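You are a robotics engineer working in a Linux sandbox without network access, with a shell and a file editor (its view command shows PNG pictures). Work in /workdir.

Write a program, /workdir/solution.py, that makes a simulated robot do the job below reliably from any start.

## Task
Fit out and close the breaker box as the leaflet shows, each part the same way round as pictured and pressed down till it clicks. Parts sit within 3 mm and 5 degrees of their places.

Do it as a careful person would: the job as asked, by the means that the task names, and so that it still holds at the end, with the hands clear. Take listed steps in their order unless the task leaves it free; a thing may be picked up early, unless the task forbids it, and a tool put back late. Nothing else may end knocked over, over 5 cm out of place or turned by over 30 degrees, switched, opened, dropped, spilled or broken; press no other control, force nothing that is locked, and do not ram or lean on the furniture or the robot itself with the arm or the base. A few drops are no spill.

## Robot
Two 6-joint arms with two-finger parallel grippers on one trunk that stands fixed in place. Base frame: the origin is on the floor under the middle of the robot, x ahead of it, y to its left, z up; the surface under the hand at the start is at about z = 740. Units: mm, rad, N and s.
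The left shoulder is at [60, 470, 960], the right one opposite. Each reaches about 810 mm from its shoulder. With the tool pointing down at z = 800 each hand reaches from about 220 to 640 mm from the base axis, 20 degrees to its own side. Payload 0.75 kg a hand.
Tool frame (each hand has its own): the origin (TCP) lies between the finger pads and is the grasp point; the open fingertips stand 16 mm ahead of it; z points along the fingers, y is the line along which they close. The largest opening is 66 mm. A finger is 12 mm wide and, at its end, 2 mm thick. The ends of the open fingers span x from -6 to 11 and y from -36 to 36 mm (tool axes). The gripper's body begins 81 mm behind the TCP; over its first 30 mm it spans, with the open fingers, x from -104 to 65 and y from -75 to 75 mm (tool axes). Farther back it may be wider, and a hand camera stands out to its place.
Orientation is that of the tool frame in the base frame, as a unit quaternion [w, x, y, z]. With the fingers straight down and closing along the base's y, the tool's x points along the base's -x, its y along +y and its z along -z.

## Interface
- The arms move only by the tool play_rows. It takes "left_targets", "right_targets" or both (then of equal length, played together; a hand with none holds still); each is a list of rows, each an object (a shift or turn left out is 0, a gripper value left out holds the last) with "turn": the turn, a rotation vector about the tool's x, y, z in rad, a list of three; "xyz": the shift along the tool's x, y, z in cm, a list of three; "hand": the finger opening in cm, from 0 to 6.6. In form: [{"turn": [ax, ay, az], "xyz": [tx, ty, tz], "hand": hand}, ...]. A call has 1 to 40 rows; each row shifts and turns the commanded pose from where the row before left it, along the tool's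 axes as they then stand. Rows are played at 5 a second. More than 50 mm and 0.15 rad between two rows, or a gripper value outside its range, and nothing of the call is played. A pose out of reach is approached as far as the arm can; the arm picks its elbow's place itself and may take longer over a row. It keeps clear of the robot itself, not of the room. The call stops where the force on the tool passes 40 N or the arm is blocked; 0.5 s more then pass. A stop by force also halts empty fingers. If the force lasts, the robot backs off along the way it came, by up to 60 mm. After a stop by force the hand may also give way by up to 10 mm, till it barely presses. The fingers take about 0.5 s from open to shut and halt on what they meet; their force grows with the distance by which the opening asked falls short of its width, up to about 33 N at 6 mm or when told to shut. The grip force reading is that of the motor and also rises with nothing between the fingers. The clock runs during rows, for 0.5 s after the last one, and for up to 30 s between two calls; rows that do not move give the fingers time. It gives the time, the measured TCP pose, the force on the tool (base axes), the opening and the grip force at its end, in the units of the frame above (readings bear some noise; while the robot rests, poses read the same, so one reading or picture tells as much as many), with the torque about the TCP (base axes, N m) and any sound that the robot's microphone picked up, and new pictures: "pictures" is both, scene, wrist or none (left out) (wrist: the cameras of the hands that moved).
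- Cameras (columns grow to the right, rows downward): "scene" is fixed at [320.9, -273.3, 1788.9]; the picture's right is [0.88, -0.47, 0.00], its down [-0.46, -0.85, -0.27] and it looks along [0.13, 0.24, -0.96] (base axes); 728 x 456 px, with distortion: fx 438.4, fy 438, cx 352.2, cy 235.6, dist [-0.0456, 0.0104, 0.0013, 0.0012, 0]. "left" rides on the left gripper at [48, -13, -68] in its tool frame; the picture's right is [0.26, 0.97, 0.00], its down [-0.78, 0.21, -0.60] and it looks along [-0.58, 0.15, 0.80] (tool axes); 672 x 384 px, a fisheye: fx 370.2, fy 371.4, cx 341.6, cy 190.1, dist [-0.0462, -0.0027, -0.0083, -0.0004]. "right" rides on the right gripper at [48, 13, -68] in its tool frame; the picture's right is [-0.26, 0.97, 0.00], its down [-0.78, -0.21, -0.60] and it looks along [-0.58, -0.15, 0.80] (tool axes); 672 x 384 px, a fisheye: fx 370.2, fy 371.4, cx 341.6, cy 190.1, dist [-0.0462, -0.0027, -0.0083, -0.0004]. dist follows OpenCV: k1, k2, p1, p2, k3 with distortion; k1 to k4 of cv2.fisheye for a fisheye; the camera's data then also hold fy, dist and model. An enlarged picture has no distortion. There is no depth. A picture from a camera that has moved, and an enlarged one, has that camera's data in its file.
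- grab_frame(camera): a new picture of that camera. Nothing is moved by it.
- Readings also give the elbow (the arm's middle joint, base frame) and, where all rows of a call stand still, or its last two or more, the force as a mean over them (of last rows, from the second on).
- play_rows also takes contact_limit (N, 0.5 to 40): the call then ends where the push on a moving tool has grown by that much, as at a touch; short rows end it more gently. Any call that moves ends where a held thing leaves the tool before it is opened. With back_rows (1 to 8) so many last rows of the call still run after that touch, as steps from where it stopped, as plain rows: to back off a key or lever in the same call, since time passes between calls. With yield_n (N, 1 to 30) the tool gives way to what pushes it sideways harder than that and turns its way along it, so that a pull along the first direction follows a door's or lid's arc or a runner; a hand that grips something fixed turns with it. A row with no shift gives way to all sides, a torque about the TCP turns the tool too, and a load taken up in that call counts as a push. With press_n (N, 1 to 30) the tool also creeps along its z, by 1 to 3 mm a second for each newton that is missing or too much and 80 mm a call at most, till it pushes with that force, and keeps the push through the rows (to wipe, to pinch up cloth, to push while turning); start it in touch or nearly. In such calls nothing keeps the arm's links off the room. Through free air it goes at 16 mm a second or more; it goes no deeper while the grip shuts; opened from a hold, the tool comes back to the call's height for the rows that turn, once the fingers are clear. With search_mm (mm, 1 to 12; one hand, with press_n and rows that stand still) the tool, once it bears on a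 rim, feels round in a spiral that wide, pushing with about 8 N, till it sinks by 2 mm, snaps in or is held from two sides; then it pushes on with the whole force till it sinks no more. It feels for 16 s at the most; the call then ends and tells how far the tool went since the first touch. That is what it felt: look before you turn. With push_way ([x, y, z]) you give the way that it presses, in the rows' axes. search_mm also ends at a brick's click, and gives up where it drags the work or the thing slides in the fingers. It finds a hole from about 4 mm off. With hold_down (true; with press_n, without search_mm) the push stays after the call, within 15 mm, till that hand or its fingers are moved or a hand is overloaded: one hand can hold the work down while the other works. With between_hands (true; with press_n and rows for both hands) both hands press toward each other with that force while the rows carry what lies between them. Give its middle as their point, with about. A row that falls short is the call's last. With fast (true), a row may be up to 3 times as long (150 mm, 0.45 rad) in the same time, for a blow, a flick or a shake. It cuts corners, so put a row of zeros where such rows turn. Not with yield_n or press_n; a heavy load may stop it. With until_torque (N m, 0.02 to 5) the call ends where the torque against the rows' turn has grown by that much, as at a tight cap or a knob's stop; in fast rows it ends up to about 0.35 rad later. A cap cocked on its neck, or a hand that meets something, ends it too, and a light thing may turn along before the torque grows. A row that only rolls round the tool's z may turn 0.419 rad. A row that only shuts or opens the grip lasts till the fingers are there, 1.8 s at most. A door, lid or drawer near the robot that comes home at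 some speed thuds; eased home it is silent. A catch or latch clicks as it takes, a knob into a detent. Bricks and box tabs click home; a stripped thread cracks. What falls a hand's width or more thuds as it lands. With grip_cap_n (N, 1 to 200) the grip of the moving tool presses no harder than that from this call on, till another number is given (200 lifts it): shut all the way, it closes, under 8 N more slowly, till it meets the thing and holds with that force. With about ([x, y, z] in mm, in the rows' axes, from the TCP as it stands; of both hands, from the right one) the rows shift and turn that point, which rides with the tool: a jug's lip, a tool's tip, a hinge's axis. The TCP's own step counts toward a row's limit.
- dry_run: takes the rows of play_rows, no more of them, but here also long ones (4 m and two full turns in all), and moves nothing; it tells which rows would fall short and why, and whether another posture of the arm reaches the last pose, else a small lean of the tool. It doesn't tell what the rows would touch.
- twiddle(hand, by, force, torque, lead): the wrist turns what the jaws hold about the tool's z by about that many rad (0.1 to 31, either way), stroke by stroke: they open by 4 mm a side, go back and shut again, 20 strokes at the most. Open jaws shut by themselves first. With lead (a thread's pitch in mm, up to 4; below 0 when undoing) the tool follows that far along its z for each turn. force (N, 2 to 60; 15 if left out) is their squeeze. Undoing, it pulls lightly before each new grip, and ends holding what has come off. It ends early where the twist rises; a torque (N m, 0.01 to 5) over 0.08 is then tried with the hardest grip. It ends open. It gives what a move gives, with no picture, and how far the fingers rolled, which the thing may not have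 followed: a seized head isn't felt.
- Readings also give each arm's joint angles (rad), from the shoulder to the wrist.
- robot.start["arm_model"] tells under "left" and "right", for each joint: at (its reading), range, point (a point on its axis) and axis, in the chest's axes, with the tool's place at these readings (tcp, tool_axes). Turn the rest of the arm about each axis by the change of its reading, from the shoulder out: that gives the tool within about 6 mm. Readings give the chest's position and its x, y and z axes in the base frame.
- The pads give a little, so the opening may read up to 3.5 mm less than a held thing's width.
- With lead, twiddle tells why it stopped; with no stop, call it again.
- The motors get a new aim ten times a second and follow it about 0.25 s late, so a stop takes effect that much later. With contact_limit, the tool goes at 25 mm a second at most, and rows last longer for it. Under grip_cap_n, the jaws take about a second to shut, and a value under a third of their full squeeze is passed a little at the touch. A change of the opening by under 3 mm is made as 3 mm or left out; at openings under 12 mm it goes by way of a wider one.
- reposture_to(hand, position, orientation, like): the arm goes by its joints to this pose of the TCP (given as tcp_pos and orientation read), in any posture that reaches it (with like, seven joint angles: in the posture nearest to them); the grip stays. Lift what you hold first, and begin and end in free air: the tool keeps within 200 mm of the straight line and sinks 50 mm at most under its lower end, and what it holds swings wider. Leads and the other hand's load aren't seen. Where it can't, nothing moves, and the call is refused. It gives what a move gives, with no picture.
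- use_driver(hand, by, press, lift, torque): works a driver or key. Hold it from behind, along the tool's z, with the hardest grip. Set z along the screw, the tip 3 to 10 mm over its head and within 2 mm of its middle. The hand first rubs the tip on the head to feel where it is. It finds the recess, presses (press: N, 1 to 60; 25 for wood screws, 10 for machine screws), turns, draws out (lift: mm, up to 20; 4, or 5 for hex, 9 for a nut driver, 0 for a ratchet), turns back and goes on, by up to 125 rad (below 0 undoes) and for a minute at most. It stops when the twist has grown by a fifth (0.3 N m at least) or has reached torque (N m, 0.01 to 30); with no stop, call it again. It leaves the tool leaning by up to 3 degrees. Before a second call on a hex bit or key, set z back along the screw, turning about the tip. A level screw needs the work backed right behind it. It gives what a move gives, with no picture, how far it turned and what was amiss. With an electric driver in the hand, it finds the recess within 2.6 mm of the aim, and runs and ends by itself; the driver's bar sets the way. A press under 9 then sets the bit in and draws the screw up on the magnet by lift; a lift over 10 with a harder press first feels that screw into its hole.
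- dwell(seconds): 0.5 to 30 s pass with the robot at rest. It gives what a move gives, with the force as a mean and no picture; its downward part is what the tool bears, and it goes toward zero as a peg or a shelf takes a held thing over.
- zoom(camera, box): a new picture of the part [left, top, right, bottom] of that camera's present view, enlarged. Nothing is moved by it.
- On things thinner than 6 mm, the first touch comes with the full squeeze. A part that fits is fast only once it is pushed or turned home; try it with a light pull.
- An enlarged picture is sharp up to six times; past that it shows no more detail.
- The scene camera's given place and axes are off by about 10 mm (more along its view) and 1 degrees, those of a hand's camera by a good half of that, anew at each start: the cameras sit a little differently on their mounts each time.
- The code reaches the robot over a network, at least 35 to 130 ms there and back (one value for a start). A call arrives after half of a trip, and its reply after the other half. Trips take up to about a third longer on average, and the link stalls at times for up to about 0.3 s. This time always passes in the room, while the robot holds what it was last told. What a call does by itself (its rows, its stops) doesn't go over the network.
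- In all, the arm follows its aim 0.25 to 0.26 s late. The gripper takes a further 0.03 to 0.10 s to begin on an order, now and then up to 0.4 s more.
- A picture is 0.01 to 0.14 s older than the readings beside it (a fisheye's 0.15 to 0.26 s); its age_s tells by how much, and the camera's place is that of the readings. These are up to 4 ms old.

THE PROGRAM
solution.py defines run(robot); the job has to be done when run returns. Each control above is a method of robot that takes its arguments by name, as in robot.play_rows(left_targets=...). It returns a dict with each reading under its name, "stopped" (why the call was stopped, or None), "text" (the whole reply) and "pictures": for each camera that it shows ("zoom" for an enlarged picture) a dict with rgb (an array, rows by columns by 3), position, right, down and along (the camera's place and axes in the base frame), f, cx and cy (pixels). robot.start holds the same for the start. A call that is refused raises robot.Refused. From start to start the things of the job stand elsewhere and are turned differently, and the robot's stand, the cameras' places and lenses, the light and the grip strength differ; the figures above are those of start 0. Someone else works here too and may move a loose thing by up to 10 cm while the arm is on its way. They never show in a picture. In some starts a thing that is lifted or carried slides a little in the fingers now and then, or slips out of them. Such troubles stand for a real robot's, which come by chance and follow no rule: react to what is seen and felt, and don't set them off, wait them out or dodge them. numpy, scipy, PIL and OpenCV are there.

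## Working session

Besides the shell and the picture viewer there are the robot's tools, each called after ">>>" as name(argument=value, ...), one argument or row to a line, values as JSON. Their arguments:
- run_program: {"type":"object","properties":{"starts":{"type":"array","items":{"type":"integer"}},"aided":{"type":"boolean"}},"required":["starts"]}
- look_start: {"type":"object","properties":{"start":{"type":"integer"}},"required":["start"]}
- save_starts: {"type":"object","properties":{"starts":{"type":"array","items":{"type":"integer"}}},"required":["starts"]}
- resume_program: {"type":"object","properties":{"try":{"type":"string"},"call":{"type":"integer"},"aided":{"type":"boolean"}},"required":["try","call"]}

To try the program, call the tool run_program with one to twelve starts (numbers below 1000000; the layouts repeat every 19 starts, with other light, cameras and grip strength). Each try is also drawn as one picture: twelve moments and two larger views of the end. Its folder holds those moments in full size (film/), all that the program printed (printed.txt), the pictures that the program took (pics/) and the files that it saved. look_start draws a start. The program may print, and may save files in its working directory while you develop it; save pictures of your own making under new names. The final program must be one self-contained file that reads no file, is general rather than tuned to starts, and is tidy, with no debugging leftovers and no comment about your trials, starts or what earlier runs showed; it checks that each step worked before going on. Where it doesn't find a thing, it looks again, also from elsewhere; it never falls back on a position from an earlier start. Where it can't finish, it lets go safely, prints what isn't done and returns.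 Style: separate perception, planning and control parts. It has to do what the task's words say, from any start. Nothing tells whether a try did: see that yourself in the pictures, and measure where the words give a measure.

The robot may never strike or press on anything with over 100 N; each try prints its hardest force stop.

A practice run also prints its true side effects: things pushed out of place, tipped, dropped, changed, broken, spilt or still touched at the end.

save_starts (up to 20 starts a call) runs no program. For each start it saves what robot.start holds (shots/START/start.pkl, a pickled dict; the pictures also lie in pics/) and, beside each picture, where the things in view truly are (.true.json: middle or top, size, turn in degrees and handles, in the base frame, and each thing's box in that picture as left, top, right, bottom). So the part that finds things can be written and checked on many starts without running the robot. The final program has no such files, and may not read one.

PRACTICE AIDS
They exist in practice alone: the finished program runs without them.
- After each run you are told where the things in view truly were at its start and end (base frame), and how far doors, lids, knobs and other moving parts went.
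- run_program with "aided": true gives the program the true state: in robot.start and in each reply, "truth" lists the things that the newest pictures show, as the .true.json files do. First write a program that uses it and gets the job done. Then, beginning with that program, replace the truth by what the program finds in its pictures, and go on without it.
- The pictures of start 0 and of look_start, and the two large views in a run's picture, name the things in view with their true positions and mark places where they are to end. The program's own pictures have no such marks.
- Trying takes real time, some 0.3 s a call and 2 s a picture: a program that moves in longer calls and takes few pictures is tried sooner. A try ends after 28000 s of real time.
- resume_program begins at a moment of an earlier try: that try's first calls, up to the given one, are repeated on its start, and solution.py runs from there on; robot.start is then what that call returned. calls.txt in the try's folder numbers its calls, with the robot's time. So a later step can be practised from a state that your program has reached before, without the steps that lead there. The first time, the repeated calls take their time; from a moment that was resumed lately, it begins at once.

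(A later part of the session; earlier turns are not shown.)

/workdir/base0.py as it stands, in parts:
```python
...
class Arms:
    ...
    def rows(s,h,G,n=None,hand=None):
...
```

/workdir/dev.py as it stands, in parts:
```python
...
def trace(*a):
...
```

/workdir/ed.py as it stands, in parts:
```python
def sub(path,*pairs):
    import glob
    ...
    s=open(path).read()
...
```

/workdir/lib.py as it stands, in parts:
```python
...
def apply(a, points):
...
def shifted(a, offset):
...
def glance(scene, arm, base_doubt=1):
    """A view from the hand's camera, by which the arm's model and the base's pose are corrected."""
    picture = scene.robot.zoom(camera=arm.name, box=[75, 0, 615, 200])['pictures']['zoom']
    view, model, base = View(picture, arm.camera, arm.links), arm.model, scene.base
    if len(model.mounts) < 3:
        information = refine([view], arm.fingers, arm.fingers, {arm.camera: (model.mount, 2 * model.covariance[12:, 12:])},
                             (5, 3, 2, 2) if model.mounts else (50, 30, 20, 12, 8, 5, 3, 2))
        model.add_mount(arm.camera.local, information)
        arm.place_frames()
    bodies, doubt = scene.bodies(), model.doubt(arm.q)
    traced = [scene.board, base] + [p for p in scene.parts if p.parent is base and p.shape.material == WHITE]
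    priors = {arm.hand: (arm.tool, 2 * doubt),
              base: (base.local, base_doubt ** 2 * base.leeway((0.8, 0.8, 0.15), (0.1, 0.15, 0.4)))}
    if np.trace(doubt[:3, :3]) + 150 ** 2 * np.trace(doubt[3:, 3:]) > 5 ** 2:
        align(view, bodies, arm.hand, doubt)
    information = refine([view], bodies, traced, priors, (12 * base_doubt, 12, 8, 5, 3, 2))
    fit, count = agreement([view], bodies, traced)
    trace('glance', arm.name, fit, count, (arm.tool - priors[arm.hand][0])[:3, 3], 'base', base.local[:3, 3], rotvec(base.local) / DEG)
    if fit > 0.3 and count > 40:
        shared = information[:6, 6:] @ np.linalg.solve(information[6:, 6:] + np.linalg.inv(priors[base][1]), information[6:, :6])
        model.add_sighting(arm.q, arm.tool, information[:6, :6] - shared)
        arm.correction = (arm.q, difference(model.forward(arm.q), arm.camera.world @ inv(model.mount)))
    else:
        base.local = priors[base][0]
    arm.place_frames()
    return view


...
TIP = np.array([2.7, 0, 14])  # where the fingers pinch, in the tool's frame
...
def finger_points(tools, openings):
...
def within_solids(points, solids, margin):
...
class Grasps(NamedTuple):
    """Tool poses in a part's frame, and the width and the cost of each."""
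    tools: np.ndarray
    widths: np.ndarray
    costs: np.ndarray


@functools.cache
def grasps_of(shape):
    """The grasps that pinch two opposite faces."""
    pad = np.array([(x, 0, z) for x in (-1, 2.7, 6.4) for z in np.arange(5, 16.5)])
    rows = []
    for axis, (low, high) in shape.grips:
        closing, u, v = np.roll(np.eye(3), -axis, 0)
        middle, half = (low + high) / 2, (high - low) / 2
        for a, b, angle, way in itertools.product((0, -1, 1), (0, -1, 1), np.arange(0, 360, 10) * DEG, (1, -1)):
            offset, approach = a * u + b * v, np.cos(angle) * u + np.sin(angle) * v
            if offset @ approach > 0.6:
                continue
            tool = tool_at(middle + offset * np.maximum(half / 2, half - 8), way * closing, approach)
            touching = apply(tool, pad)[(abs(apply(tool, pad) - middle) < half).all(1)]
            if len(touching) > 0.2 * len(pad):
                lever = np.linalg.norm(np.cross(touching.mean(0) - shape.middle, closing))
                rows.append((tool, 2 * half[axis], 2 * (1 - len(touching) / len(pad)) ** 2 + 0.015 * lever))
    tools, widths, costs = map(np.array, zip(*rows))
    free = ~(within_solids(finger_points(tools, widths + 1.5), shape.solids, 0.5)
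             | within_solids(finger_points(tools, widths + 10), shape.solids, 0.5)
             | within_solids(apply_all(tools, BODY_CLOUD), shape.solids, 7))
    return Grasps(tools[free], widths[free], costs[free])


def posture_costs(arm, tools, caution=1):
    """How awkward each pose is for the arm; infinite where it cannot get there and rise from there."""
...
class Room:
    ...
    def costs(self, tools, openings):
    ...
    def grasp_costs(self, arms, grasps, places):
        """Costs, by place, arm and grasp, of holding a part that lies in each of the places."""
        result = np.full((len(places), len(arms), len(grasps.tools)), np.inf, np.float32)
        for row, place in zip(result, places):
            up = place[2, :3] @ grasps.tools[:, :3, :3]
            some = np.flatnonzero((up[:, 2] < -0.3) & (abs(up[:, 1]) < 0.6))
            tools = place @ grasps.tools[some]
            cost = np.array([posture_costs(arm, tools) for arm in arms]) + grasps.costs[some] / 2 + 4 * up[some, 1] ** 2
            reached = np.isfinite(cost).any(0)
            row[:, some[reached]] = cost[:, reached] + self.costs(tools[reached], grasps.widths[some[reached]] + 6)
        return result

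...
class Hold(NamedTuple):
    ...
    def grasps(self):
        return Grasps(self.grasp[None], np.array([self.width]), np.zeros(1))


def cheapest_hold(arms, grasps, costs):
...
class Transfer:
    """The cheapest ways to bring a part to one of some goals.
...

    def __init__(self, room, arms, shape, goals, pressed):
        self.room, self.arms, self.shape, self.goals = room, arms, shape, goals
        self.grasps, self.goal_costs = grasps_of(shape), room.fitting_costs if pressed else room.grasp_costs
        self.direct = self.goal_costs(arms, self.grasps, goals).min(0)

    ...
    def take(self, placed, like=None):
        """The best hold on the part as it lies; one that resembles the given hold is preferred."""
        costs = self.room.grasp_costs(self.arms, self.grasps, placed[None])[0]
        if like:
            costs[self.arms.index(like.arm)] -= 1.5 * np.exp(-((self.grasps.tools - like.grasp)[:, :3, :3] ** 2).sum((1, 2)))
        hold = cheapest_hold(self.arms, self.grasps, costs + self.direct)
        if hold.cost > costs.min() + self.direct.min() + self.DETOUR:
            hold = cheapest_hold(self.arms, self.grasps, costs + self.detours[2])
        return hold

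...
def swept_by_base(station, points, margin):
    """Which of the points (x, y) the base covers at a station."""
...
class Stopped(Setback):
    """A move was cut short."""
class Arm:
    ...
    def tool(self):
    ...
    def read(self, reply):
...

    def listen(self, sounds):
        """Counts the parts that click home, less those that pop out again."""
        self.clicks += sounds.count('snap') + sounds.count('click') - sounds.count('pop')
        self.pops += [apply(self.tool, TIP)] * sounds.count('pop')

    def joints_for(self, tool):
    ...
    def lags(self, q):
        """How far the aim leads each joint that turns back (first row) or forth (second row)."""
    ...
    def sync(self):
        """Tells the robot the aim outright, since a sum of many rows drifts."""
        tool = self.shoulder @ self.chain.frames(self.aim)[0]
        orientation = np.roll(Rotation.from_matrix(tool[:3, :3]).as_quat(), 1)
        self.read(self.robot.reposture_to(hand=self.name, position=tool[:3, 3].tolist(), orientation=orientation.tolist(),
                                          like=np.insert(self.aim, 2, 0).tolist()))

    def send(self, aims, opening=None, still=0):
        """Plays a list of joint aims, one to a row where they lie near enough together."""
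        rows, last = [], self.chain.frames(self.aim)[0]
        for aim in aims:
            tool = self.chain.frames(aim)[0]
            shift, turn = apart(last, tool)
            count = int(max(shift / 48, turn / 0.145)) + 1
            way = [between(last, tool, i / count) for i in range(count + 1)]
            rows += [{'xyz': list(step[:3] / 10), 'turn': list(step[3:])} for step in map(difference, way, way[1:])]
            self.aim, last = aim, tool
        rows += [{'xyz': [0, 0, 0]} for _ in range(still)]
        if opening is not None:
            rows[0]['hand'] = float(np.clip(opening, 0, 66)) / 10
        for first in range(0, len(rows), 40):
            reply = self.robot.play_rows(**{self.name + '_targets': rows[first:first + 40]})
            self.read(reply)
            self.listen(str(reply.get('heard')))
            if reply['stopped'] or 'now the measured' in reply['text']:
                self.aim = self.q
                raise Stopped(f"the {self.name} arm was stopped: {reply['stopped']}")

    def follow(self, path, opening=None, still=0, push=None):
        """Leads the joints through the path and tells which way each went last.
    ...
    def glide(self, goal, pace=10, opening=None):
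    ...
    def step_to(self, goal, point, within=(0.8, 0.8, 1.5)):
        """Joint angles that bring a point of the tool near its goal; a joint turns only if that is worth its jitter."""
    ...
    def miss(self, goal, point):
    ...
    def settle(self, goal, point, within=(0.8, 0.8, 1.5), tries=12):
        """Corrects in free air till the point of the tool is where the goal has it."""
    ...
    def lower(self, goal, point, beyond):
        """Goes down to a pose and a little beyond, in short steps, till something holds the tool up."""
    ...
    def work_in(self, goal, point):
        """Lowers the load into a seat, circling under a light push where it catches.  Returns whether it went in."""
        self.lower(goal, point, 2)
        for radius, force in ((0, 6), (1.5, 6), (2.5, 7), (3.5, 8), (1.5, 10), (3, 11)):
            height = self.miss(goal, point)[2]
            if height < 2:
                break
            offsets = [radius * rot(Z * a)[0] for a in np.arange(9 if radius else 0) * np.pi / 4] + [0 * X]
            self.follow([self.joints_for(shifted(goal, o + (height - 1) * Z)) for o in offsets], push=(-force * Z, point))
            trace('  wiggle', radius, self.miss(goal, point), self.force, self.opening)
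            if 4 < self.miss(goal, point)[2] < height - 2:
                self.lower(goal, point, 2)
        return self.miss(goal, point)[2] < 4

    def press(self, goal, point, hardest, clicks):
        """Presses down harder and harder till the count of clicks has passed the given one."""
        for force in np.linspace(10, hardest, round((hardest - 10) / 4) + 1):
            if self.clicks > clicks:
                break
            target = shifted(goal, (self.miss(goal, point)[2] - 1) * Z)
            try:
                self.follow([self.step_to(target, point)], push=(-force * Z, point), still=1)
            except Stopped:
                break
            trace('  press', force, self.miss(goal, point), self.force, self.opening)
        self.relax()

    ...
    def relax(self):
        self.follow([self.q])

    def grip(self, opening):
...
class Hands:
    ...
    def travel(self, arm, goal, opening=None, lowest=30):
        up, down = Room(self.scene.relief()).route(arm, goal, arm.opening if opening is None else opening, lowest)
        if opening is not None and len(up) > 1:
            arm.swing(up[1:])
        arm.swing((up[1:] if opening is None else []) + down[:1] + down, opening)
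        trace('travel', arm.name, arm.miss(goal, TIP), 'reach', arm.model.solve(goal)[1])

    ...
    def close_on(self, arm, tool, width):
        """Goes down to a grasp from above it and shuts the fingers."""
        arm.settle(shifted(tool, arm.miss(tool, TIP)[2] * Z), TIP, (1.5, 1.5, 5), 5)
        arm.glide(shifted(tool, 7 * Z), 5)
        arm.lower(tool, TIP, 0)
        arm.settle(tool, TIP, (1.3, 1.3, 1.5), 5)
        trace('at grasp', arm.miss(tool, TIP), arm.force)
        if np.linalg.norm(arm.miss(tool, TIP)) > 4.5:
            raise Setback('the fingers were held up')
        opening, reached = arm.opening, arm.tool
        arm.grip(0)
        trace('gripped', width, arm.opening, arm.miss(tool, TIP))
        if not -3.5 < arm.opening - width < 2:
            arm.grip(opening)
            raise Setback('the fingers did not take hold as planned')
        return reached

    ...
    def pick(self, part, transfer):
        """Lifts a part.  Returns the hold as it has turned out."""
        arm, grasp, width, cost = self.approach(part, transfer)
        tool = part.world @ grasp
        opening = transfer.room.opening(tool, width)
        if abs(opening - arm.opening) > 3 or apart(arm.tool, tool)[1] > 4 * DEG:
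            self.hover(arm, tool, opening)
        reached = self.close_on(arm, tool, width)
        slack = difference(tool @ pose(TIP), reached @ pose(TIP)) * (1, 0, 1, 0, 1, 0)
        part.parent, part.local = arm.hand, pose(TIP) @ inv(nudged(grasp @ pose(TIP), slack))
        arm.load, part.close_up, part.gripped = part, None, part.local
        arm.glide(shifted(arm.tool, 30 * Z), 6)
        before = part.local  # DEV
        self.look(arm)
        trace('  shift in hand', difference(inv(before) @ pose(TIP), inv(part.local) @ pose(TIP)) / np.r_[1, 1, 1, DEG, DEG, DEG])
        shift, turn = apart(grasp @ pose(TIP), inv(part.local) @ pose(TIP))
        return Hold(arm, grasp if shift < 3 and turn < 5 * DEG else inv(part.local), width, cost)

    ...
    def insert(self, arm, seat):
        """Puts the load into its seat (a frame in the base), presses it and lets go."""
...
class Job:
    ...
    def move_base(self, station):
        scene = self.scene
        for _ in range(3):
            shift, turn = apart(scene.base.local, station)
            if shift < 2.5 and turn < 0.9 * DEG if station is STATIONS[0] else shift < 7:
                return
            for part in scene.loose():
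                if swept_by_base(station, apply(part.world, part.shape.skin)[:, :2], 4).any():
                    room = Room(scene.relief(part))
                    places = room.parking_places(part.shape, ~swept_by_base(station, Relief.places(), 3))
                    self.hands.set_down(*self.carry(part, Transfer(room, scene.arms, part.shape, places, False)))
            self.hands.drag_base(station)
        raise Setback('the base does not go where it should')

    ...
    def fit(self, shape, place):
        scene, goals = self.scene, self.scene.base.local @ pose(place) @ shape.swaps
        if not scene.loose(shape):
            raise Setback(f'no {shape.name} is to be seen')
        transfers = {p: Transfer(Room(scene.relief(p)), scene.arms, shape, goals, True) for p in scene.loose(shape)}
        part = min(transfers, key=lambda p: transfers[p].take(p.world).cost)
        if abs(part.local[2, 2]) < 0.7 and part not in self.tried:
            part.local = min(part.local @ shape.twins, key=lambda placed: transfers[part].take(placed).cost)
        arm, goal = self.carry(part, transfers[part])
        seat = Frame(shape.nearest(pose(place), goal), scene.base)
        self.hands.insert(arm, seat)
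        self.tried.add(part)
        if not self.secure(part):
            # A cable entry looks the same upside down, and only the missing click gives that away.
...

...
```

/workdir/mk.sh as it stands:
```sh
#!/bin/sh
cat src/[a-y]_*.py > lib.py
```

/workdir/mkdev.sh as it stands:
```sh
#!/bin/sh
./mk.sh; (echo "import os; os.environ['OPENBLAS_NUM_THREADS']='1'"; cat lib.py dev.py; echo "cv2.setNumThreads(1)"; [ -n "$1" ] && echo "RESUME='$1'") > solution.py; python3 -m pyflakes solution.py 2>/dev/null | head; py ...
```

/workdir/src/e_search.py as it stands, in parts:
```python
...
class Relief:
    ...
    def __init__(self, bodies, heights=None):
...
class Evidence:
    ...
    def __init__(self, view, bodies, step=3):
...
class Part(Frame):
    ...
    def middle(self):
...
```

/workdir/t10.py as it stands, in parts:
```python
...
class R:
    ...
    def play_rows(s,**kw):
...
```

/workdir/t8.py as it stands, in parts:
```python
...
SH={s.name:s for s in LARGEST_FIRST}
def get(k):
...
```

```bash
cd /workdir && cat ed.py lg.sh; cat src/a_geometry.py; sed -n 1,128p src/c_kinematics.py
```

```text
def sub(path,*pairs):
    import glob
    path=glob.glob(f'/workdir/src/{path}_*.py')[0] if len(path)==1 else path
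    s=open(path).read()
    for a,b in zip(pairs[::2],pairs[1::2]):
        assert s.count(a)==1,(path,s.count(a),a)
        s=s.replace(a,b)
    open(path,'w').write(s)
def span(path,start,end,new):
    import glob
    path=glob.glob(f'/workdir/src/{path}_*.py')[0] if len(path)==1 else path
    s=open(path).read(); assert s.count(start)==1,(s.count(start),start); i=s.index(start); j=s.index(end,i+1) if end else len(s)
    open(path,'w').write(s[:i]+new+s[j:])
#!/bin/sh
# lg.sh run from to [grep -v pattern]
awk -v a=$2 -v b=$3 '{n=($1=="!!")?$2:$1} n+0>=a && n+0<=b' runs/$1/log.txt | grep -vE "${4:-XXXX}|stops so far" | sed -E 's/ +/ /g; s/\[ /[/g; s/ \]/]/g; s/\.([] ])/\1/g' | cut -c1-150
"""Fits out and closes the breaker box.

Sections: geometry, models, kinematics, perception, planning, control, the job.
Lengths are in mm.  Unless said otherwise, poses are 4x4 matrices in the board's frame:
origin in the middle of its top, x away from the robot, y to the left, z up.
"""
import functools
import itertools
from typing import NamedTuple

import cv2
import numpy as np
from scipy.linalg import block_diag
from scipy.ndimage import maximum_filter1d
from scipy.spatial import ConvexHull, KDTree
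from scipy.spatial.transform import Rotation

# ======================================================================================
# Geometry
# ======================================================================================

DEG = np.pi / 180
X, Y, Z = np.eye(3)


def unit(v):
    v = np.asarray(v, float)
    return v / (np.linalg.norm(v, axis=-1, keepdims=True) + 1e-12)


def skew(v):
    return np.array([[0, -v[2], v[1]], [v[2], 0, -v[0]], [-v[1], v[0], 0]], float)


def rot(vector):
    """Rotation matrix of a rotation vector."""
    return cv2.Rodrigues(np.asarray(vector, float))[0]


def rotvec(matrix):
    return Rotation.from_matrix(matrix[:3, :3]).as_rotvec()


def pose(position=(0, 0, 0), rotation=np.eye(3)):
    """One pose, or an array of them."""
    result = np.zeros(np.broadcast_shapes(np.shape(position)[:-1], np.shape(rotation)[:-2]) + (4, 4))
    result[..., :3, :3], result[..., :3, 3], result[..., 3, 3] = rotation, position, 1
    return result


def inv(a):
    return pose(-a[:3, :3].T @ a[:3, 3], a[:3, :3].T)


def apply(a, points):
    return np.asarray(points, float) @ a[:3, :3].T + a[:3, 3]


def apply_all(poses, points):
    """The points as each of the poses carries them: x, y and z, each indexed by pose and point."""
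    rows = np.float32(poses[:, :3]).transpose(1, 0, 2).reshape(-1, 4)
    return (rows @ np.float32(np.c_[points, np.ones(len(points))].T)).reshape(3, len(poses), len(points))


def shifted(a, offset):
    return pose(a[..., :3, 3] + offset, a[..., :3, :3])


def nudged(a, step):
    """The pose moved by (shift, rotation vector), both in its own axes."""
    return a @ pose(step[:3], rot(step[3:]))


def difference(a, b):
    """The step for which nudged(a, step) is b."""
    d = inv(a) @ b
    return np.concatenate([d[:3, 3], rotvec(d)])


def apart(a, b):
    """Distance and angle between two poses."""
    d = difference(a, b)
    return np.linalg.norm(d[:3]), np.linalg.norm(d[3:])


def between(a, b, share):
    return nudged(a, difference(a, b) * share)


def adjoint(a):
    """Carries a small step given in the frame a into the frame in which a is given."""
    result = np.zeros((6, 6))
    result[:3, :3] = result[3:, 3:] = a[:3, :3]
    result[:3, 3:] = skew(a[:3, 3]) @ a[:3, :3]
    return result


def spread(shift, turn):
    """Covariance of a step from its standard deviations (mm, degrees; one or three each)."""
    return np.diag(np.concatenate([np.ones(3) * shift, np.ones(3) * turn * DEG]) ** 2)


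# ======================================================================================
# Kinematics
# ======================================================================================

class Chain:
    """An arm as built: waist, shoulder, elbow and a spherical wrist, with the shoulder as origin."""

    USED = [0, 1, 3, 4, 5, 6]

    def __init__(self, model):
        at, points, axes, self.limits = (np.array(model[key])[self.USED]
                                         for key in ('at', 'point', 'axis', 'range'))
        self.shoulder = points[1]
        upper, fore = points[2] - points[1], points[4] - points[2]
        self.upper, self.fore = np.linalg.norm(upper), np.linalg.norm(fore)
        self.hand = np.linalg.norm(model['tcp'] - points[4])
        self.sign = np.sign(axes[0][2])
        ahead = np.array([np.cos(at[0]), self.sign * np.sin(at[0]), 0])
        self.crank = np.arctan2(upper @ ahead, upper[2]) - at[1]

    def frames(self, q):
        """Tool pose, and a point on and the direction of each joint's axis."""
        waist = rot(Z * self.sign * q[0])
        side = waist[:, 1]
        elbow = self.upper * (waist @ rot(Y * (q[1] + self.crank)))[:, 2]
        fore = waist @ rot(Y * (q[1] + q[2])) @ rot(Z * self.sign * q[3])
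        wrist = elbow + self.fore * fore[:, 2]
        tool = fore @ rot(Y * q[4]) @ rot(Z * self.sign * q[5])
        points = np.array([0 * elbow, 0 * elbow, elbow, wrist, wrist, wrist])
        axes = np.array([self.sign * Z, side, side, self.sign * fore[:, 2], fore[:, 1],
                         self.sign * tool[:, 2]])
        return pose(wrist + self.hand * tool[:, 2], tool), points, axes

    def solve(self, tools):
        """Joint angles (elbow up, wrist bent down) and wrist distances for an array of poses."""
        turn = tools[..., :3, :3]
        wrist = tools[..., :3, 3] - self.hand * turn[..., 2]
        reach = np.linalg.norm(wrist, axis=-1)
        bearing = np.arctan2(wrist[..., 1], wrist[..., 0])
        bend = np.arccos(np.clip((reach ** 2 - self.upper ** 2 - self.fore ** 2)
                                 / (2 * self.upper * self.fore), -1, 1))
        lean = (np.arccos(wrist[..., 2] / reach)
                - np.arctan2(self.fore * np.sin(bend), self.upper + self.fore * np.cos(bend)))
        c, s, cp, sp = np.cos(bearing), np.sin(bearing), np.cos(lean + bend), np.sin(lean + bend)
        fore = np.stack([np.stack([c * cp, s * cp, -sp], -1), np.stack([-s, c, 0 * c], -1),
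                         np.stack([c * sp, s * sp, cp], -1)], -2)
        rest = fore @ turn
        q = np.stack([self.sign * bearing, lean - self.crank, bend + self.crank,
                      self.sign * np.arctan2(rest[..., 1, 2], rest[..., 0, 2]),
                      np.arccos(np.clip(rest[..., 2, 2], -1, 1)),
                      self.sign * np.arctan2(rest[..., 2, 1], -rest[..., 2, 0])], -1)
        return q, reach


class Calibration:
    """An arm as it truly is: its shoulder's pose, its joints' offsets and its camera's mount.

    All three are fitted to the camera poses that the pictures have given so far.
    """

    JOINT_NOISE = np.array([0.6, 0.6, 0.6, 1.5, 1.5, 1.5]) / 1000
    PRIOR = block_diag(spread((25, 25, 15), (0.25, 0.25, 1.0)),
                       np.diag([0.005, 0.012, 0.012, 0.05, 0.04, 0.06]) ** 2, spread(5, 0.5))

    def __init__(self, chain, shoulder, mount):
        self.chain, self.nominal = chain, (shoulder, mount)
        self.shoulder, self.offsets, self.mount = shoulder, np.zeros(6), mount
        self.covariance = self.PRIOR
        self.sightings, self.mounts = [], []

    def frames(self, q):
        tool, points, axes = self.chain.frames(q + self.offsets)
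        return self.shoulder @ tool, apply(self.shoulder, points), axes @ self.shoulder[:3, :3].T

    def forward(self, q):
        return self.frames(q)[0]

    def solve(self, tools):
        q, reach = self.chain.solve(inv(self.shoulder) @ tools)
        return q - self.offsets, reach

    def linearised(self, q):
        """The camera's pose, its slope in the fitted values, and the scatter that they leave."""
        tool, points, axes = self.frames(q)
        camera = tool @ self.mount
        turn = camera[:3, :3]
        joints = np.c_[np.cross(axes, camera[:3, 3] - points) @ turn, axes @ turn].T
        slope = np.c_[adjoint(inv(camera) @ self.shoulder), joints, np.eye(6)]
        return camera, slope, joints * self.JOINT_NOISE ** 2 @ joints.T + spread(0.3, 0.1)

    def doubt(self, q):
        """Covariance of the tool's pose, as far as it shows in the hand's pictures."""
        _, slope, noise = self.linearised(q)
        carry = adjoint(self.mount)
        return carry @ (slope @ self.covariance @ slope.T + noise) @ carry.T

    def add_sighting(self, q, tool, information):
        carry = adjoint(inv(self.mount))
        doubt = carry @ np.linalg.inv(information + np.linalg.inv(spread(50, 20))) @ carry.T
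        self.sightings.append((q, tool @ self.mount, np.linalg.inv(4 * doubt + self.linearised(q)[2])))
        del self.sightings[8:-32]
        self.fit()

    def add_mount(self, mount, information):
        doubt = np.linalg.inv(information + np.linalg.inv(spread(50, 20)))
        self.mounts.append((mount, np.linalg.inv(9 * doubt + spread(0.3, 0.1))))
        self.fit()

    def fit(self):
        stiffness = np.linalg.inv(self.PRIOR)
        for _ in range(4 if len(self.sightings) < 10 else 1):
            pull = np.r_[difference(self.shoulder, self.nominal[0]), -self.offsets,
                         difference(self.mount, self.nominal[1])]
            terms = [(np.eye(18)[12:], difference(self.mount, m), w) for m, w in self.mounts]
            for q, seen, weight in self.sightings:
                camera, slope, _ = self.linearised(q)
                terms.append((slope, difference(camera, seen), weight))
            step, trust = np.zeros(18), np.ones(len(terms))
            for _ in range(3):
                self.covariance = np.linalg.inv(
                    stiffness + sum(t * s.T @ w @ s for t, (s, _, w) in zip(trust, terms)))
                step = self.covariance @ (stiffness @ pull
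                                          + sum(t * s.T @ w @ r for t, (s, r, w) in zip(trust, terms)))
                trust = [1 / (1 + (r - s @ step) @ w @ (r - s @ step) / 15) for s, r, w in terms]
            self.shoulder, self.mount = nudged(self.shoulder, step[:6]), nudged(self.mount, step[12:])
            self.offsets = self.offsets + step[6:12]
```

```bash
cd /workdir && cat t9.py t10.py; cat fake.py | head -60; grep -n "^def \|^class \|    def " src/d_vision.py src/e_search.py
```

```text
from t8 import *
def desc(T): 
    return 'l%d'%round(np.arccos(-T[2,2])/DEG)
for k in [int(a) for a in sys.argv[1:]] or RUNS:
    sc=get(k); t=time.process_time(); S=plan_stations(sc); out=[]
    for st,(sh,g) in zip(S,LEAFLET):
        if st is not sc.base.local and apart(st,sc.base.local)[0]>5: out.append('[%d]'%round(55-st[0,3]))
        sc.base.local=st
        c=[(Transfer(Room(sc.relief(p)),sc.arms,sh,st@pose(g)@sh.twins,True),p) for p in sc.loose(sh)]
        tr,p=min(c,key=lambda c:c[0].take(c[1].world).cost); s=sh.name[:3]+':'
        for i in range(5):
            h=tr.take(p.world)
            if not np.isfinite(h.cost): s+='FAIL'; break
            if i==0: s+='%.0f'%h.cost
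            place,done=tr.put(h); s+=h.arm.name[0].upper()+('(%s>%s w%d)'%(desc(p.world@h.grasp),desc(place@h.grasp),round(h.width)) if len(sys.argv)>1 else ''); p.local=place
            if done: break
        out.append(s); p.parent=sc.base; p.local=pose(g)
    print(k,'%.0fs'%(time.process_time()-t),*out)
# logic test with a stub robot
from t8 import *
import traceback
st=load('runs/016_start19/survey.pkl')[0]['start']
class R:
    class Refused(Exception): pass
    start=st; n=0; t=0
    def play_rows(s,**kw):
        (k,rows),=kw.items(); a=s.arms[k.split('_')[0]]; s.n+=1; s.t+=0.6+0.2*len(rows); lo,hi=a.lags(a.q)-a.learnt_lag-a.trim; q=np.clip(a.q,a.aim-hi,a.aim-lo); o=a.opening
        if 'hand' in rows[0]: o=max(rows[0]['hand']*10,s.width-1)
        return {a.name+'_joint angles':np.insert(q,2,0),a.name+'_gripper_width':o,a.name+'_contact_force':[0,0,0],'stopped':None,'text':''}
co=Hands.close_on
def close_on(s,arm,tool,w):
    arm.robot.width=w; r=co(s,arm,tool,w); arm.robot.width=0; return r
Hands.close_on=close_on
def press(s,g,p,f,c): s.clicks+=1; s.robot.n+=4; return True
Arm.press=press; lib.glance=lambda *a:None; lib.refit_held=lambda *a:1; Scene.relocate=lambda *a:True; Scene.overview=lambda s:0; Scene.strays=lambda *a:[]; Scene.survey=lambda *a:0
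for k in [int(a) for a in sys.argv[1:]] or RUNS:
    sc=get(k); r=R(); r.width=0; r.arms={a.name:a for a in sc.arms}; t=time.process_time(); out=[]
    lib.print=lambda *a: out.append(a[-1]) if 'clicked' not in a[0] else 0
    for a in sc.arms:
        a.robot=r; a.load=None; a.pops=[]; a.shoulder=pose(st['chest position']+a.chain.shoulder); a.q=a.aim=a.home=a.chain.solve(inv(a.shoulder)@leaning_tool([200,700*a.side,1000],50*a.side,0,0))[0]; a.place_frames()
    j=Job(r); j.scene=sc; j.hands=Hands(sc); j.ATTEMPTS=3
    try: j.stations=plan_stations(sc); j.work()
    except Setback as e: out.append(e)
    print(k,'calls',r.n,'t %.0f cpu %.0f'%(r.t,time.process_time()-t),*out)
# offline robot that serves zooms from saved tiles
from lib import *
from util import *
class Fake:
    def __init__(s,run):
        S=load(f'runs/{run}/survey.pkl'); s.S=S; s.n=0; s.b=board_of(int(run.split('start')[1])); s.truth=S[0]['truth']
        s.start=dict(S[0].get('start',{})); s.start['pictures']=dict(s.start.get('pictures',{}),scene=S[0])
        s.tiles=sorted([t for t in S[1:] if t['label'] not in('left','right')],key=lambda t:t['f'])
    def zoom(s,camera,box):
        s.n+=1; g=s.S[0]; K=np.array([[g['f'],0,g['cx']],[0,g['fy'],g['cy']],[0,0,1]]); D=np.array(g['dist']); C=camera_pose(g)
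        l,t,r,b=box; p=cv2.undistortPoints(np.array([[(l+r)/2,(t+b)/2],[l,t],[r,t],[l,b],[r,b]],float)[:,None],K,D)[:,0]; p=np.c_[p,np.ones(5)]
        R=np.eye(3); q=abs(p-p[0]).max(0); f=min(364/q[0],226/q[1]); cx,cy=363.5-f*p[0,0],226-f*p[0,1]
        U,V=np.meshgrid(np.arange(728.),np.arange(453.)); rays=np.stack([(U-cx)/f,(V-cy)/f,U*0+1],-1)@R.T
        px=cv2.projectPoints(rays[::8,::8].reshape(-1,3),0*X,0*X,K,D)[0].reshape(57,91,2); px=cv2.remap(px.astype(np.float32),np.float32(U/8),np.float32(V/8),1,borderMode=cv2.BORDER_REPLICATE)
        im=cv2.remap(g['rgb'],px,None,1); W=rays@C[:3,:3].T
        for t in s.tiles:
            c=W[::16,::16]@camera_pose(t)[:3,:3]
            if not((abs(c[...,0]/c[...,2]*t['f']+t['cx']-364)<420)&(abs(c[...,1]/c[...,2]*t['f']+t['cy']-226)<280)).any(): continue
            c=W@camera_pose(t)[:3,:3]; u=np.float32(t['f']*c[...,0]/c[...,2]+t['cx']); v=np.float32(t['f']*c[...,1]/c[...,2]+t['cy']); ok=(u>0)&(v>0)&(u<727)&(v<452)
            src=t['rgb'] if t['f']<1.3*f else cv2.GaussianBlur(t['rgb'],(0,0),0.45*t['f']/f); im[ok]=cv2.remap(src,u,v,1)[ok]
        A=C[:3,:3]@R
        return {'pictures':{'zoom':dict(rgb=im,f=f,cx=cx,cy=cy,position=g['position'],right=A[:,0],down=A[:,1],along=A[:,2])}}
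src/d_vision.py:19:def colour_table():
src/d_vision.py:38:def hue_and_shade(rgb):
src/d_vision.py:43:def colour_codes(colours):
src/d_vision.py:49:def colour_cast(colours, guess):
src/d_vision.py:53:        def fit(cast):
src/d_vision.py:64:class Frame:
src/d_vision.py:67:    def __init__(self, local, parent=None, solids=()):
src/d_vision.py:71:    def world(self):
src/d_vision.py:74:    def chain(self):
src/d_vision.py:77:    def attach(self, parent):
src/d_vision.py:82:class Camera(Frame):
src/d_vision.py:86:def camera_pose(picture):
src/d_vision.py:91:def sample(image, pixels):
src/d_vision.py:97:class Outline:
src/d_vision.py:100:    def __init__(self, view, bodies, **columns):
src/d_vision.py:104:    def __len__(self):
src/d_vision.py:107:    def only(self, keep):
src/d_vision.py:110:    def in_camera(self):
src/d_vision.py:115:    def sway(self, frame):
src/d_vision.py:120:    def jacobian(self, frames):
src/d_vision.py:132:class View:
src/d_vision.py:135:    def __init__(self, picture, camera, unseen=()):
src/d_vision.py:148:    def likeness(self, materials, pixels):
src/d_vision.py:153:    def pixels(self, in_camera):
src/d_vision.py:156:    def project(self, points):
src/d_vision.py:159:    def rays(self, pixels):
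src/d_vision.py:162:    def on_plane(self, pixels, height):
src/d_vision.py:167:    def shows(self, pixels, margin=0):
src/d_vision.py:170:    def placed(self, bodies):
src/d_vision.py:185:    def cast(self, placed, pixels):
src/d_vision.py:202:    def outline(self, bodies, traced, spacing=6):
src/d_vision.py:236:    def strength(self, outline, pixels):
src/d_vision.py:248:    def match(self, outline, reach):
src/d_vision.py:268:    def grid(self, step, low=(0, 0), high=(1e4, 1e4)):
src/d_vision.py:274:def align(view, bodies, frame, covariance, rounds=7, tries=1500):
src/d_vision.py:305:def refine(views, bodies, traced, priors, reaches=(8, 5, 3, 2), spacing=6):
src/d_vision.py:332:def agreement(views, bodies, traced, spacing=6):
src/e_search.py:7:class Relief:
src/e_search.py:12:    def __init__(self, bodies, heights=None):
src/e_search.py:19:    def add(self, solid, placed):
src/e_search.py:31:    def cells(cls, x, y):
src/e_search.py:37:    def places(cls):
src/e_search.py:40:    def widened(self, by):
src/e_search.py:43:    def without_ridges(self):
src/e_search.py:47:def disc(radius):
src/e_search.py:52:def near_board(points):
src/e_search.py:57:class Evidence:
src/e_search.py:60:    def __init__(self, view, bodies, step=3):
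src/e_search.py:72:    def gain(self, material, blur):
src/e_search.py:80:    def edges(self, blur):
src/e_search.py:94:    def cells(self, in_camera, points):
src/e_search.py:104:    def viewpoints(self, shape, poses):
src/e_search.py:109:    def exposed(self, shape, poses):
src/e_search.py:117:    def colour_score(self, shape, poses, blur=0.6):
src/e_search.py:125:    def edge_score(self, shape, poses, blur):
src/e_search.py:132:    def score(self, shape, poses, blur=0.6):
src/e_search.py:135:    def support(self, part):
src/e_search.py:152:    def leads(self, shape, material, count):
src/e_search.py:157:        def share(of, size):
src/e_search.py:169:def lay_down(shape, poses, heights):
src/e_search.py:181:def search(shape, evidences, heights, seeds, shift, flat_rounds=0, pivot=None):
src/e_search.py:199:def guess_poses(shape, material, evidence, heights, pixel):
src/e_search.py:210:def guess_stands(shape, evidence):
src/e_search.py:216:def unlike_poses(shape, poses, count):
src/e_search.py:225:class Part(Frame):
src/e_search.py:226:    def __init__(self, shape, placed):
src/e_search.py:232:    def middle(self):
src/e_search.py:235:    def leeway(self, shift, turn):
src/e_search.py:241:def locate(part, views, others, heights, seeds):
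```

```bash
cd /workdir && cp -r src bak/src022 && cat > tmp/x.py <<'EOF'
from ed import *
sub('h',
'''        self.read(self.robot.reposture_to(hand=self.name, position=tool[:3, 3].tolist(), orientation=orientation.tolist(),
                                          like=np.insert(self.aim, 2, 0).tolist()))
''','''        self.heed(self.robot.reposture_to(hand=self.name, position=tool[:3, 3].tolist(), orientation=orientation.tolist(),
                                          like=np.insert(self.aim, 2, 0).tolist()))
''',
'''            reply = self.robot.play_rows(**{self.name + '_targets': rows[first:first + 40]})
            self.read(reply)
            self.listen(str(reply.get('heard')))
            if reply['stopped'] or 'now the measured' in reply['text']:
                self.aim = self.q
                raise Stopped(f"the {self.name} arm was stopped: {reply['stopped']}")
''','''            self.heed(self.robot.play_rows(**{self.name + '_targets': rows[first:first + 40]}))
''',
'''    def listen(self, sounds):
        """Counts the parts that click home, less those that pop out again."""
        self.clicks += sounds.count('snap') + sounds.count('click') - sounds.count('pop')
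        self.pops += [apply(self.tool, TIP)] * sounds.count('pop')
''','''    def heed(self, reply):
        """Takes in the reply to a move; the parts that click home are counted, less those that pop out again."""
        self.read(reply)
        sounds = str(reply.get('heard'))
        self.clicks += sounds.count('snap') + sounds.count('click') - sounds.count('pop')
        self.pops += [apply(self.tool, TIP)] * sounds.count('pop')
        if reply['stopped'] or 'now the measured' in reply['text']:
            self.aim = self.q
            raise Stopped(f"the {self.name} arm was stopped: {reply['stopped']}")
''',
'''            target = shifted(goal, (self.miss(goal, point)[2] - 1) * Z)
            try:
                self.follow([self.step_to(target, point)], push=(-force * Z, point), still=1)
''','''            q = self.step_to(shifted(goal, self.miss(goal, point)[2] * Z), point)
            q[1] = max(q[1], self.q[1]) + 0.002
            try:
                self.follow([q], push=(-force * Z, point), still=1)
''',
'''        self.follow([self.q])
''','''        self.send([self.q + self.lags(self.q).mean(0)])
''',
'''            if height < 2:
                break
''','''            if height < (3.2 if radius else 2):
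                break
''')
sub('i',
'''        trace('travel', arm.name''','''        with contextlib.suppress(self.scene.robot.Refused):
            arm.sync()
        trace('travel', arm.name''',
'''        arm.glide(shifted(tool, 7 * Z), 5)
        arm.lower(tool, TIP, 0)
        arm.settle(tool, TIP, (1.3, 1.3, 1.5), 5)
''','''        arm.glide(shifted(tool, 7 * Z), 5)
        arm.lower(tool, TIP, 0)
        if arm.miss(tool, TIP)[2] < 5:
            arm.settle(tool, TIP, (1.3, 1.3, 1.5), 5)
''',
'''        reached = self.close_on(arm, tool, width)
''','''        part.missed.append(grasp)
        reached = self.close_on(arm, tool, width)
''',
'''        arm.load, part.close_up, part.gripped = part, None, part.local
''','''        arm.load, part.close_up, part.gripped, part.missed = part, None, part.local, []
''')
sub('a','import functools','import contextlib\nimport functools')
sub('f','if fit > 0.3 and count > 40','if fit > 0.2 and count > 40')
sub('g',
'''    costs: np.ndarray


@functools''','''    costs: np.ndarray
    caution: float = 1


@functools''',
'''    return Grasps(tools[free], widths[free], costs[free])
''','''    for margin in (2.5, 4.5):
        costs += 1.5 * within_solids(finger_points(tools, widths + 10), shape.solids, margin)
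    return Grasps(tools[free], widths[free], costs[free])
''',
'''            cost = np.array([posture_costs(arm, tools) for arm in arms]) + grasps.costs[some] / 2 + 4 * up[some, 1] ** 2
''','''            cost = np.array([posture_costs(arm, tools, grasps.caution) for arm in arms])
            cost += grasps.costs[some] / 2 + 4 * up[some, 1] ** 2
''',
'''np.array([self.width]), np.zeros(1))''','''np.array([self.width]), np.zeros(1), 0.5)''',
'''    def __init__(self, room, arms, shape, goals, pressed):
        self.room, self.arms, self.shape, self.goals = room, arms, shape, goals
        self.grasps, self.goal_costs = grasps_of(shape),''','''    def __init__(self, room, arms, part, goals, pressed):
        self.room, self.arms, self.part, self.shape, self.goals = room, arms, part, part.shape, goals
        self.grasps, self.goal_costs = grasps_of(part.shape),''',
'''        hold = cheapest_hold(self.arms, self.grasps, costs + self.direct)
''','''        for grasp in self.part.missed:
            costs += 3 * np.exp(-((self.grasps.tools - grasp)[:, :3, :3] ** 2).sum((1, 2)) / 2)
        hold = cheapest_hold(self.arms, self.grasps, costs + self.direct)
''')
sub('j','Transfer(room, scene.arms, part.shape, places, False)','Transfer(room, scene.arms, part, places, False)',
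'scene.arms, shape, goals, True)','scene.arms, p, goals, True)',
'''        part = min(transfers, key=lambda p: transfers[p].take(p.world).cost)
''','''        part = min(transfers, key=lambda p: transfers[p].take(p.world).cost - 100 * swept_by_base(scene.base.local, p.middle[:2], 8))
''')
EOF
python3 - < tmp/x.py; sed -n 225,265p src/e_search.py; cat t8.py; sed -i 's/sc.arms,sh,st@pose(g)@sh.twins/sc.arms,p,st@pose(g)@sh.twins/' t9.py
```

```text
class Part(Frame):
    def __init__(self, shape, placed):
        super().__init__(placed, None, shape.solids)
        self.shape = shape
        self.close_up = self.gripped = None

    @property
    def middle(self):
        return apply(self.world, self.shape.middle)

    def leeway(self, shift, turn):
        """Covariance of the part's pose from deviations about its middle, along the board's axes."""
        carry = adjoint(inv(self.world) @ pose(self.middle))
        return carry @ spread(shift, turn) @ carry.T


def locate(part, views, others, heights, seeds):
    """Fits a lying part to the views, starting from the seed poses.

    Returns how well it fits, and how well its mark does.
    """
    shape, results = part.shape, []
    evidences = [Evidence(view, others) for view in views]
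    if shape.radius < 40:
        rolls = [rot(a * DEG * np.eye(3)[np.argmax(shape.high - shape.low)]) for a in range(30, 360, 30)]
        seeds = np.concatenate([seeds[:5], seeds[0] @ pose(shape.middle, rolls) @ pose(-shape.middle)])
    starts = unlike_poses(shape, search(shape, evidences, heights, seeds, 3.5), 6 if shape.radius < 40 else 3)
    for start in starts + [lay_down(shape, shape.upright(starts[0])[None], heights)[0][0]] * (shape is PLATE):
        part.local = start
        refine(views, others + [part], [part], {part: (start, part.leeway((2, 2, 0.6), (3, 3, 5)))}, spacing=4)
        edges = agreement(views, others + [part], [part], 4)[0]
        gain = np.mean([e.colour_score(shape, part.local[None])[0] for e in evidences])
        odd = 1.2 * lay_down(shape, start[None], heights)[1] + 0.5 * shape.oddness(part.local[None])
        trace('lead   cand', part.local[2, :3], gain, edges, odd)
        results.append((gain + 3 * edges - odd[0], edges, part.local))
    _, edges, part.local = max(results, key=lambda r: r[0])
    shown, mark, body, surround = np.array([e.support(part) for e in evidences]).T
    trace('  fit', shown, mark, body, surround, edges)
    if shown.max() < 0.15:
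        return 0, 0
    return edges * np.sqrt(body[shown >= 0.15].min()) * (0.2 + 0.8 * surround.max()), mark.max()
from t4 import *
SH={s.name:s for s in LARGEST_FIRST}
def get(k):
    src={16:8,6:4,10:15,18:15}.get(k,k); sc=pickle.load(open(f'tmp/scene{src}.pkl','rb'))
    for p in sc.parts: p.shape=SH[p.shape]
    for a in sc.arms: a.model.shoulder=shifted(a.model.shoulder,board_of(src)-board_of(k))
    return sc
if __name__=='__main__':
  print([len(grasps_of(s)[0]) for s in LARGEST_FIRST]); seen=set()
  for k in range(19):
    if BOARDS[k] in seen: continue
    seen.add(BOARDS[k])
    for s in (0,40,75,130):
        sc=get(k); sc.parts=[sc.base]; sc.base.local=drawn_out(s) if s<100 else shifted(NEST,[-s,0,6]); out=[]; worst=0
        for sh,g in LEAFLET:
            room=Room(sc.relief()); c=room.fitting_costs(sc.arms,sh,sc.base.world@pose(g)@sh.twins).min((0,2)); out.append('/'.join('%.0f'%v if v<99 else '-' for v in c)); worst=max(worst,c.min())
            p=Part(sh,pose(g)); p.parent=sc.base; sc.parts.append(p)
        print(BOARDS[k],'%3d'%s,*out)
        if worst<6: break
```

```bash
cd /workdir && cat > tmp/x.py <<'EOF'
from ed import *
sub('e','''        self.shape = shape
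        self.close_up''','''        self.shape, self.missed = shape, []
        self.close_up''')
sub('t8.py','p.shape=SH[p.shape]','p.shape=SH[p.shape]; p.missed=[]')
sub('t10.py','''    def play_rows(s,**kw):''','''    def reposture_to(s,hand,**kw): return s.play_rows(**{hand+'_targets':[{}]})
    def play_rows(s,**kw):''')
EOF
python3 - < tmp/x.py; ./mk.sh; head -30 t4.py; (OPENBLAS_NUM_THREADS=1 python3 t9.py > tmp/t9.log 2>&1 &) ; OPENBLAS_NUM_THREADS=1 python3 t9.py 16 12; sleep 60; cat tmp/t9.log
```

```text
import lib,sys,time
from fake import *
np.set_printoptions(precision=2,suppress=True,linewidth=200,legacy='1.25')
L=open('tmp/t4_%s.log'%sys.argv[1],'w')
def fmt(a): return f'{a:.2f}' if isinstance(a,(float,np.floating)) else ' '.join(map(fmt,a)) if isinstance(a,tuple) else str(a)
lib.trace=lambda *a: print(*map(fmt,a),file=L,flush=True)
RUNS={0:'016_start19',1:'016_start20',2:'016_start21',4:'016_start23',5:'016_start24',8:'016_start27',9:'016_start28',11:'016_start30',12:'016_start31',13:'016_start32',17:'016_start36',3:'005_start3',7:'005_start7',15:'005_start15',14:'008_start14'}
BAD=[]
def crop(sc,p,k):
    v=View(p.close_up,sc.camera); r=1.2*p.shape.radius*v.f/(inv(sc.camera.world)@p.world)[2,3]; s=150/r; im=overlay(v,sc.bodies(),[p],s,5/s); u=v.project(p.middle)*s
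    im=cv2.getRectSubPix(im,(300,300),tuple(u)); cv2.putText(im,f'{k} {p.shape.name}',(3,14),0,0.5,(255,0,0)); return im
if __name__=='__main__':
  for k in [int(a) for a in sys.argv[1:]] or RUNS:
    lib.trace('=====',k); t=time.process_time(); r=Fake(RUNS[k]); sc=Scene(r); ag=sc.find_board(); v=sc.survey(); out=[]
    for p in sc.loose():
        key=p.shape.name.split()[0]; T=[t for t in r.truth if key in t['name']]
        V=apply(p.world,p.shape.corners); c=(V.min(0)+V.max(0))/2; c=p.middle; t0=min(T,key=lambda t:np.linalg.norm(t['centre']-r.b-c)); e=c-(t0['centre']-r.b); tilt=np.arccos(np.clip(p.world[2,2],-1,1))/DEG
        dt=min(abs(tilt-t0['tilt']),abs(180-tilt-t0['tilt']) if p.shape is ENTRY else 999)
        if np.linalg.norm(e)>2.8 or dt>5: BAD.append(crop(sc,p,k)); out.append(f"{key} {e.round(0)} t{tilt:.0f}/{t0['tilt']:.0f} f{p.fit:.2f}")
    print(k,'ag %.2f'%ag,'zooms',r.n,'%.0fs'%(time.process_time()-t),'minfit %.2f'%min(p.fit for p in sc.loose()),'MISSING' if any(sc.missing(s) for s in LARGEST_FIRST) else '',[s.name for s in LARGEST_FIRST if sc.missing(s)],*out)
    show([overlay(v,sc.bodies(),scale=1.5,spacing=2,flip=True)],f'tmp/det{k}.png',1)
  if BAD: show(BAD[:15],'tmp/bad%s.png'%sys.argv[1],cols=5)
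16 10s cab:6R(l51>l40 w34)L(l30>l30 w14) [75] cab:8R(l1>l60 w34)R(l50>l50 w14) neu:7R(l20>l20 w12)L(l40>l37 w52) ear:FAIL mai:20L(l40>l40 w45)L(l0>l0 w45)L(l40>l50 w45)L(l30>l27 w36) saf:FAIL ora:4L(l40>l40 w45) bla:6L(l40>l40 w45) bla:8L(l10>l10 w18)L(l50>l50 w45) gre:9L(l12>l10 w18)L(l50>l50 w45) gre:FAIL bus:2L(l43>l37 w18) cov:4R(l60>l60 w8) bla:FAIL bla:9R(l21>l70 w50)
12 11s cab:7R(l50>l40 w34)L(l30>l30 w14) cab:6R(l40>l50 w34)R(l20>l20 w14) neu:FAIL [75] ear:2R(l40>l37 w52) mai:FAIL saf:25L(l32>l40 w38)L(l10>l10 w38)L(l30>l60 w45)L(l10>l10 w36)L(l40>l40 w45) ora:6L(l40>l40 w45) bla:9L(l2>l0 w18)R(l50>l50 w18)R(l50>l50 w45) bla:6L(l50>l50 w45) gre:7L(l59>l60 w18)R(l50>l50 w45) gre:7L(l49>l50 w18)R(l40>l40 w45) bus:2R(l45>l37 w18) cov:1R(l30>l30 w8) bla:2R(l28>l30 w50) bla:2R(l34>l30 w50)
Traceback (most recent call last):
  File "/workdir/t9.py", line 1, in <module>
    from t8 import *
  File "/workdir/t8.py", line 1, in <module>
    from t4 import *
  File "/workdir/t4.py", line 4, in <module>
    L=open('tmp/t4_%s.log'%sys.argv[1],'w')
                           ~~~~~~~~^^^
IndexError: list index out of range
```

```bash
cd /workdir && export OPENBLAS_NUM_THREADS=1; (python3 t9.py 0 1 2 3 4 5 7 8 9 11 13 14 15 17 > tmp/t9.log 2>&1 &) ; python3 t10.py 11 17; sleep 50; sed -E 's/\([^)]*\)//g' tmp/t9.log; ./mkdev.sh
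```

```text
Traceback (most recent call last):
  File "/workdir/t10.py", line 25, in <module>
    try: j.stations=plan_stations(sc); j.work()
                                       ~~~~~~^^
  File "/workdir/lib.py", line 2256, in work
    self.persist(self.do_line, self.open_lines[0])
    ~~~~~~~~~~~~^^^^^^^^^^^^^^^^^^^^^^^^^^^^^^^^^^
  File "/workdir/lib.py", line 2247, in persist
    return step(*arguments)
  File "/workdir/lib.py", line 2216, in do_line
    self.fit(*line)
    ~~~~~~~~^^^^^^^
  File "/workdir/lib.py", line 2202, in fit
    arm, goal = self.carry(part, transfers[part])
                ~~~~~~~~~~^^^^^^^^^^^^^^^^^^^^^^^
  File "/workdir/lib.py", line 2158, in carry
    hold = self.hands.pick(part, transfer)
  File "/workdir/lib.py", line 2013, in pick
    arm, grasp, width, cost = self.approach(part, transfer)
                              ~~~~~~~~~~~~~^^^^^^^^^^^^^^^^
  File "/workdir/lib.py", line 1996, in approach
    self.hover(arm, tool, transfer.room.opening(tool, hold.width), 30)
    ~~~~~~~~~~^^^^^^^^^^^^^^^^^^^^^^^^^^^^^^^^^^^^^^^^^^^^^^^^^^^^^^^^
  File "/workdir/lib.py", line 1954, in hover
    self.travel(arm, goal, opening, 150 if abs(arm.q - arm.home).max() < 0.1 else 30)
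    ~~~~~~~~~~~^^^^^^^^^^^^^^^^^^^^^^^^^^^^^^^^^^^^^^^^^^^^^^^^^^^^^^^^^^^^^^^^^^^^^^
  File "/workdir/lib.py", line 1936, in travel
    with contextlib.suppress(self.scene.robot.Refused):
                             ^^^^^^^^^^^^^^^^^^^^^^^^
AttributeError: 'NoneType' object has no attribute 'Refused'
```

```bash
cd /workdir && export OPENBLAS_NUM_THREADS=1; sed -i 's/suppress(self.scene.robot.Refused)/suppress(arm.robot.Refused)/' src/i_skills.py; ./mkdev.sh; python3 t10.py 11 17; sleep 30; sed -E 's/\([^)]*\)//g' tmp/t9.log
```

```text
11 calls 714 t 1155 cpu 21
17 calls 749 t 1136 cpu 20
```

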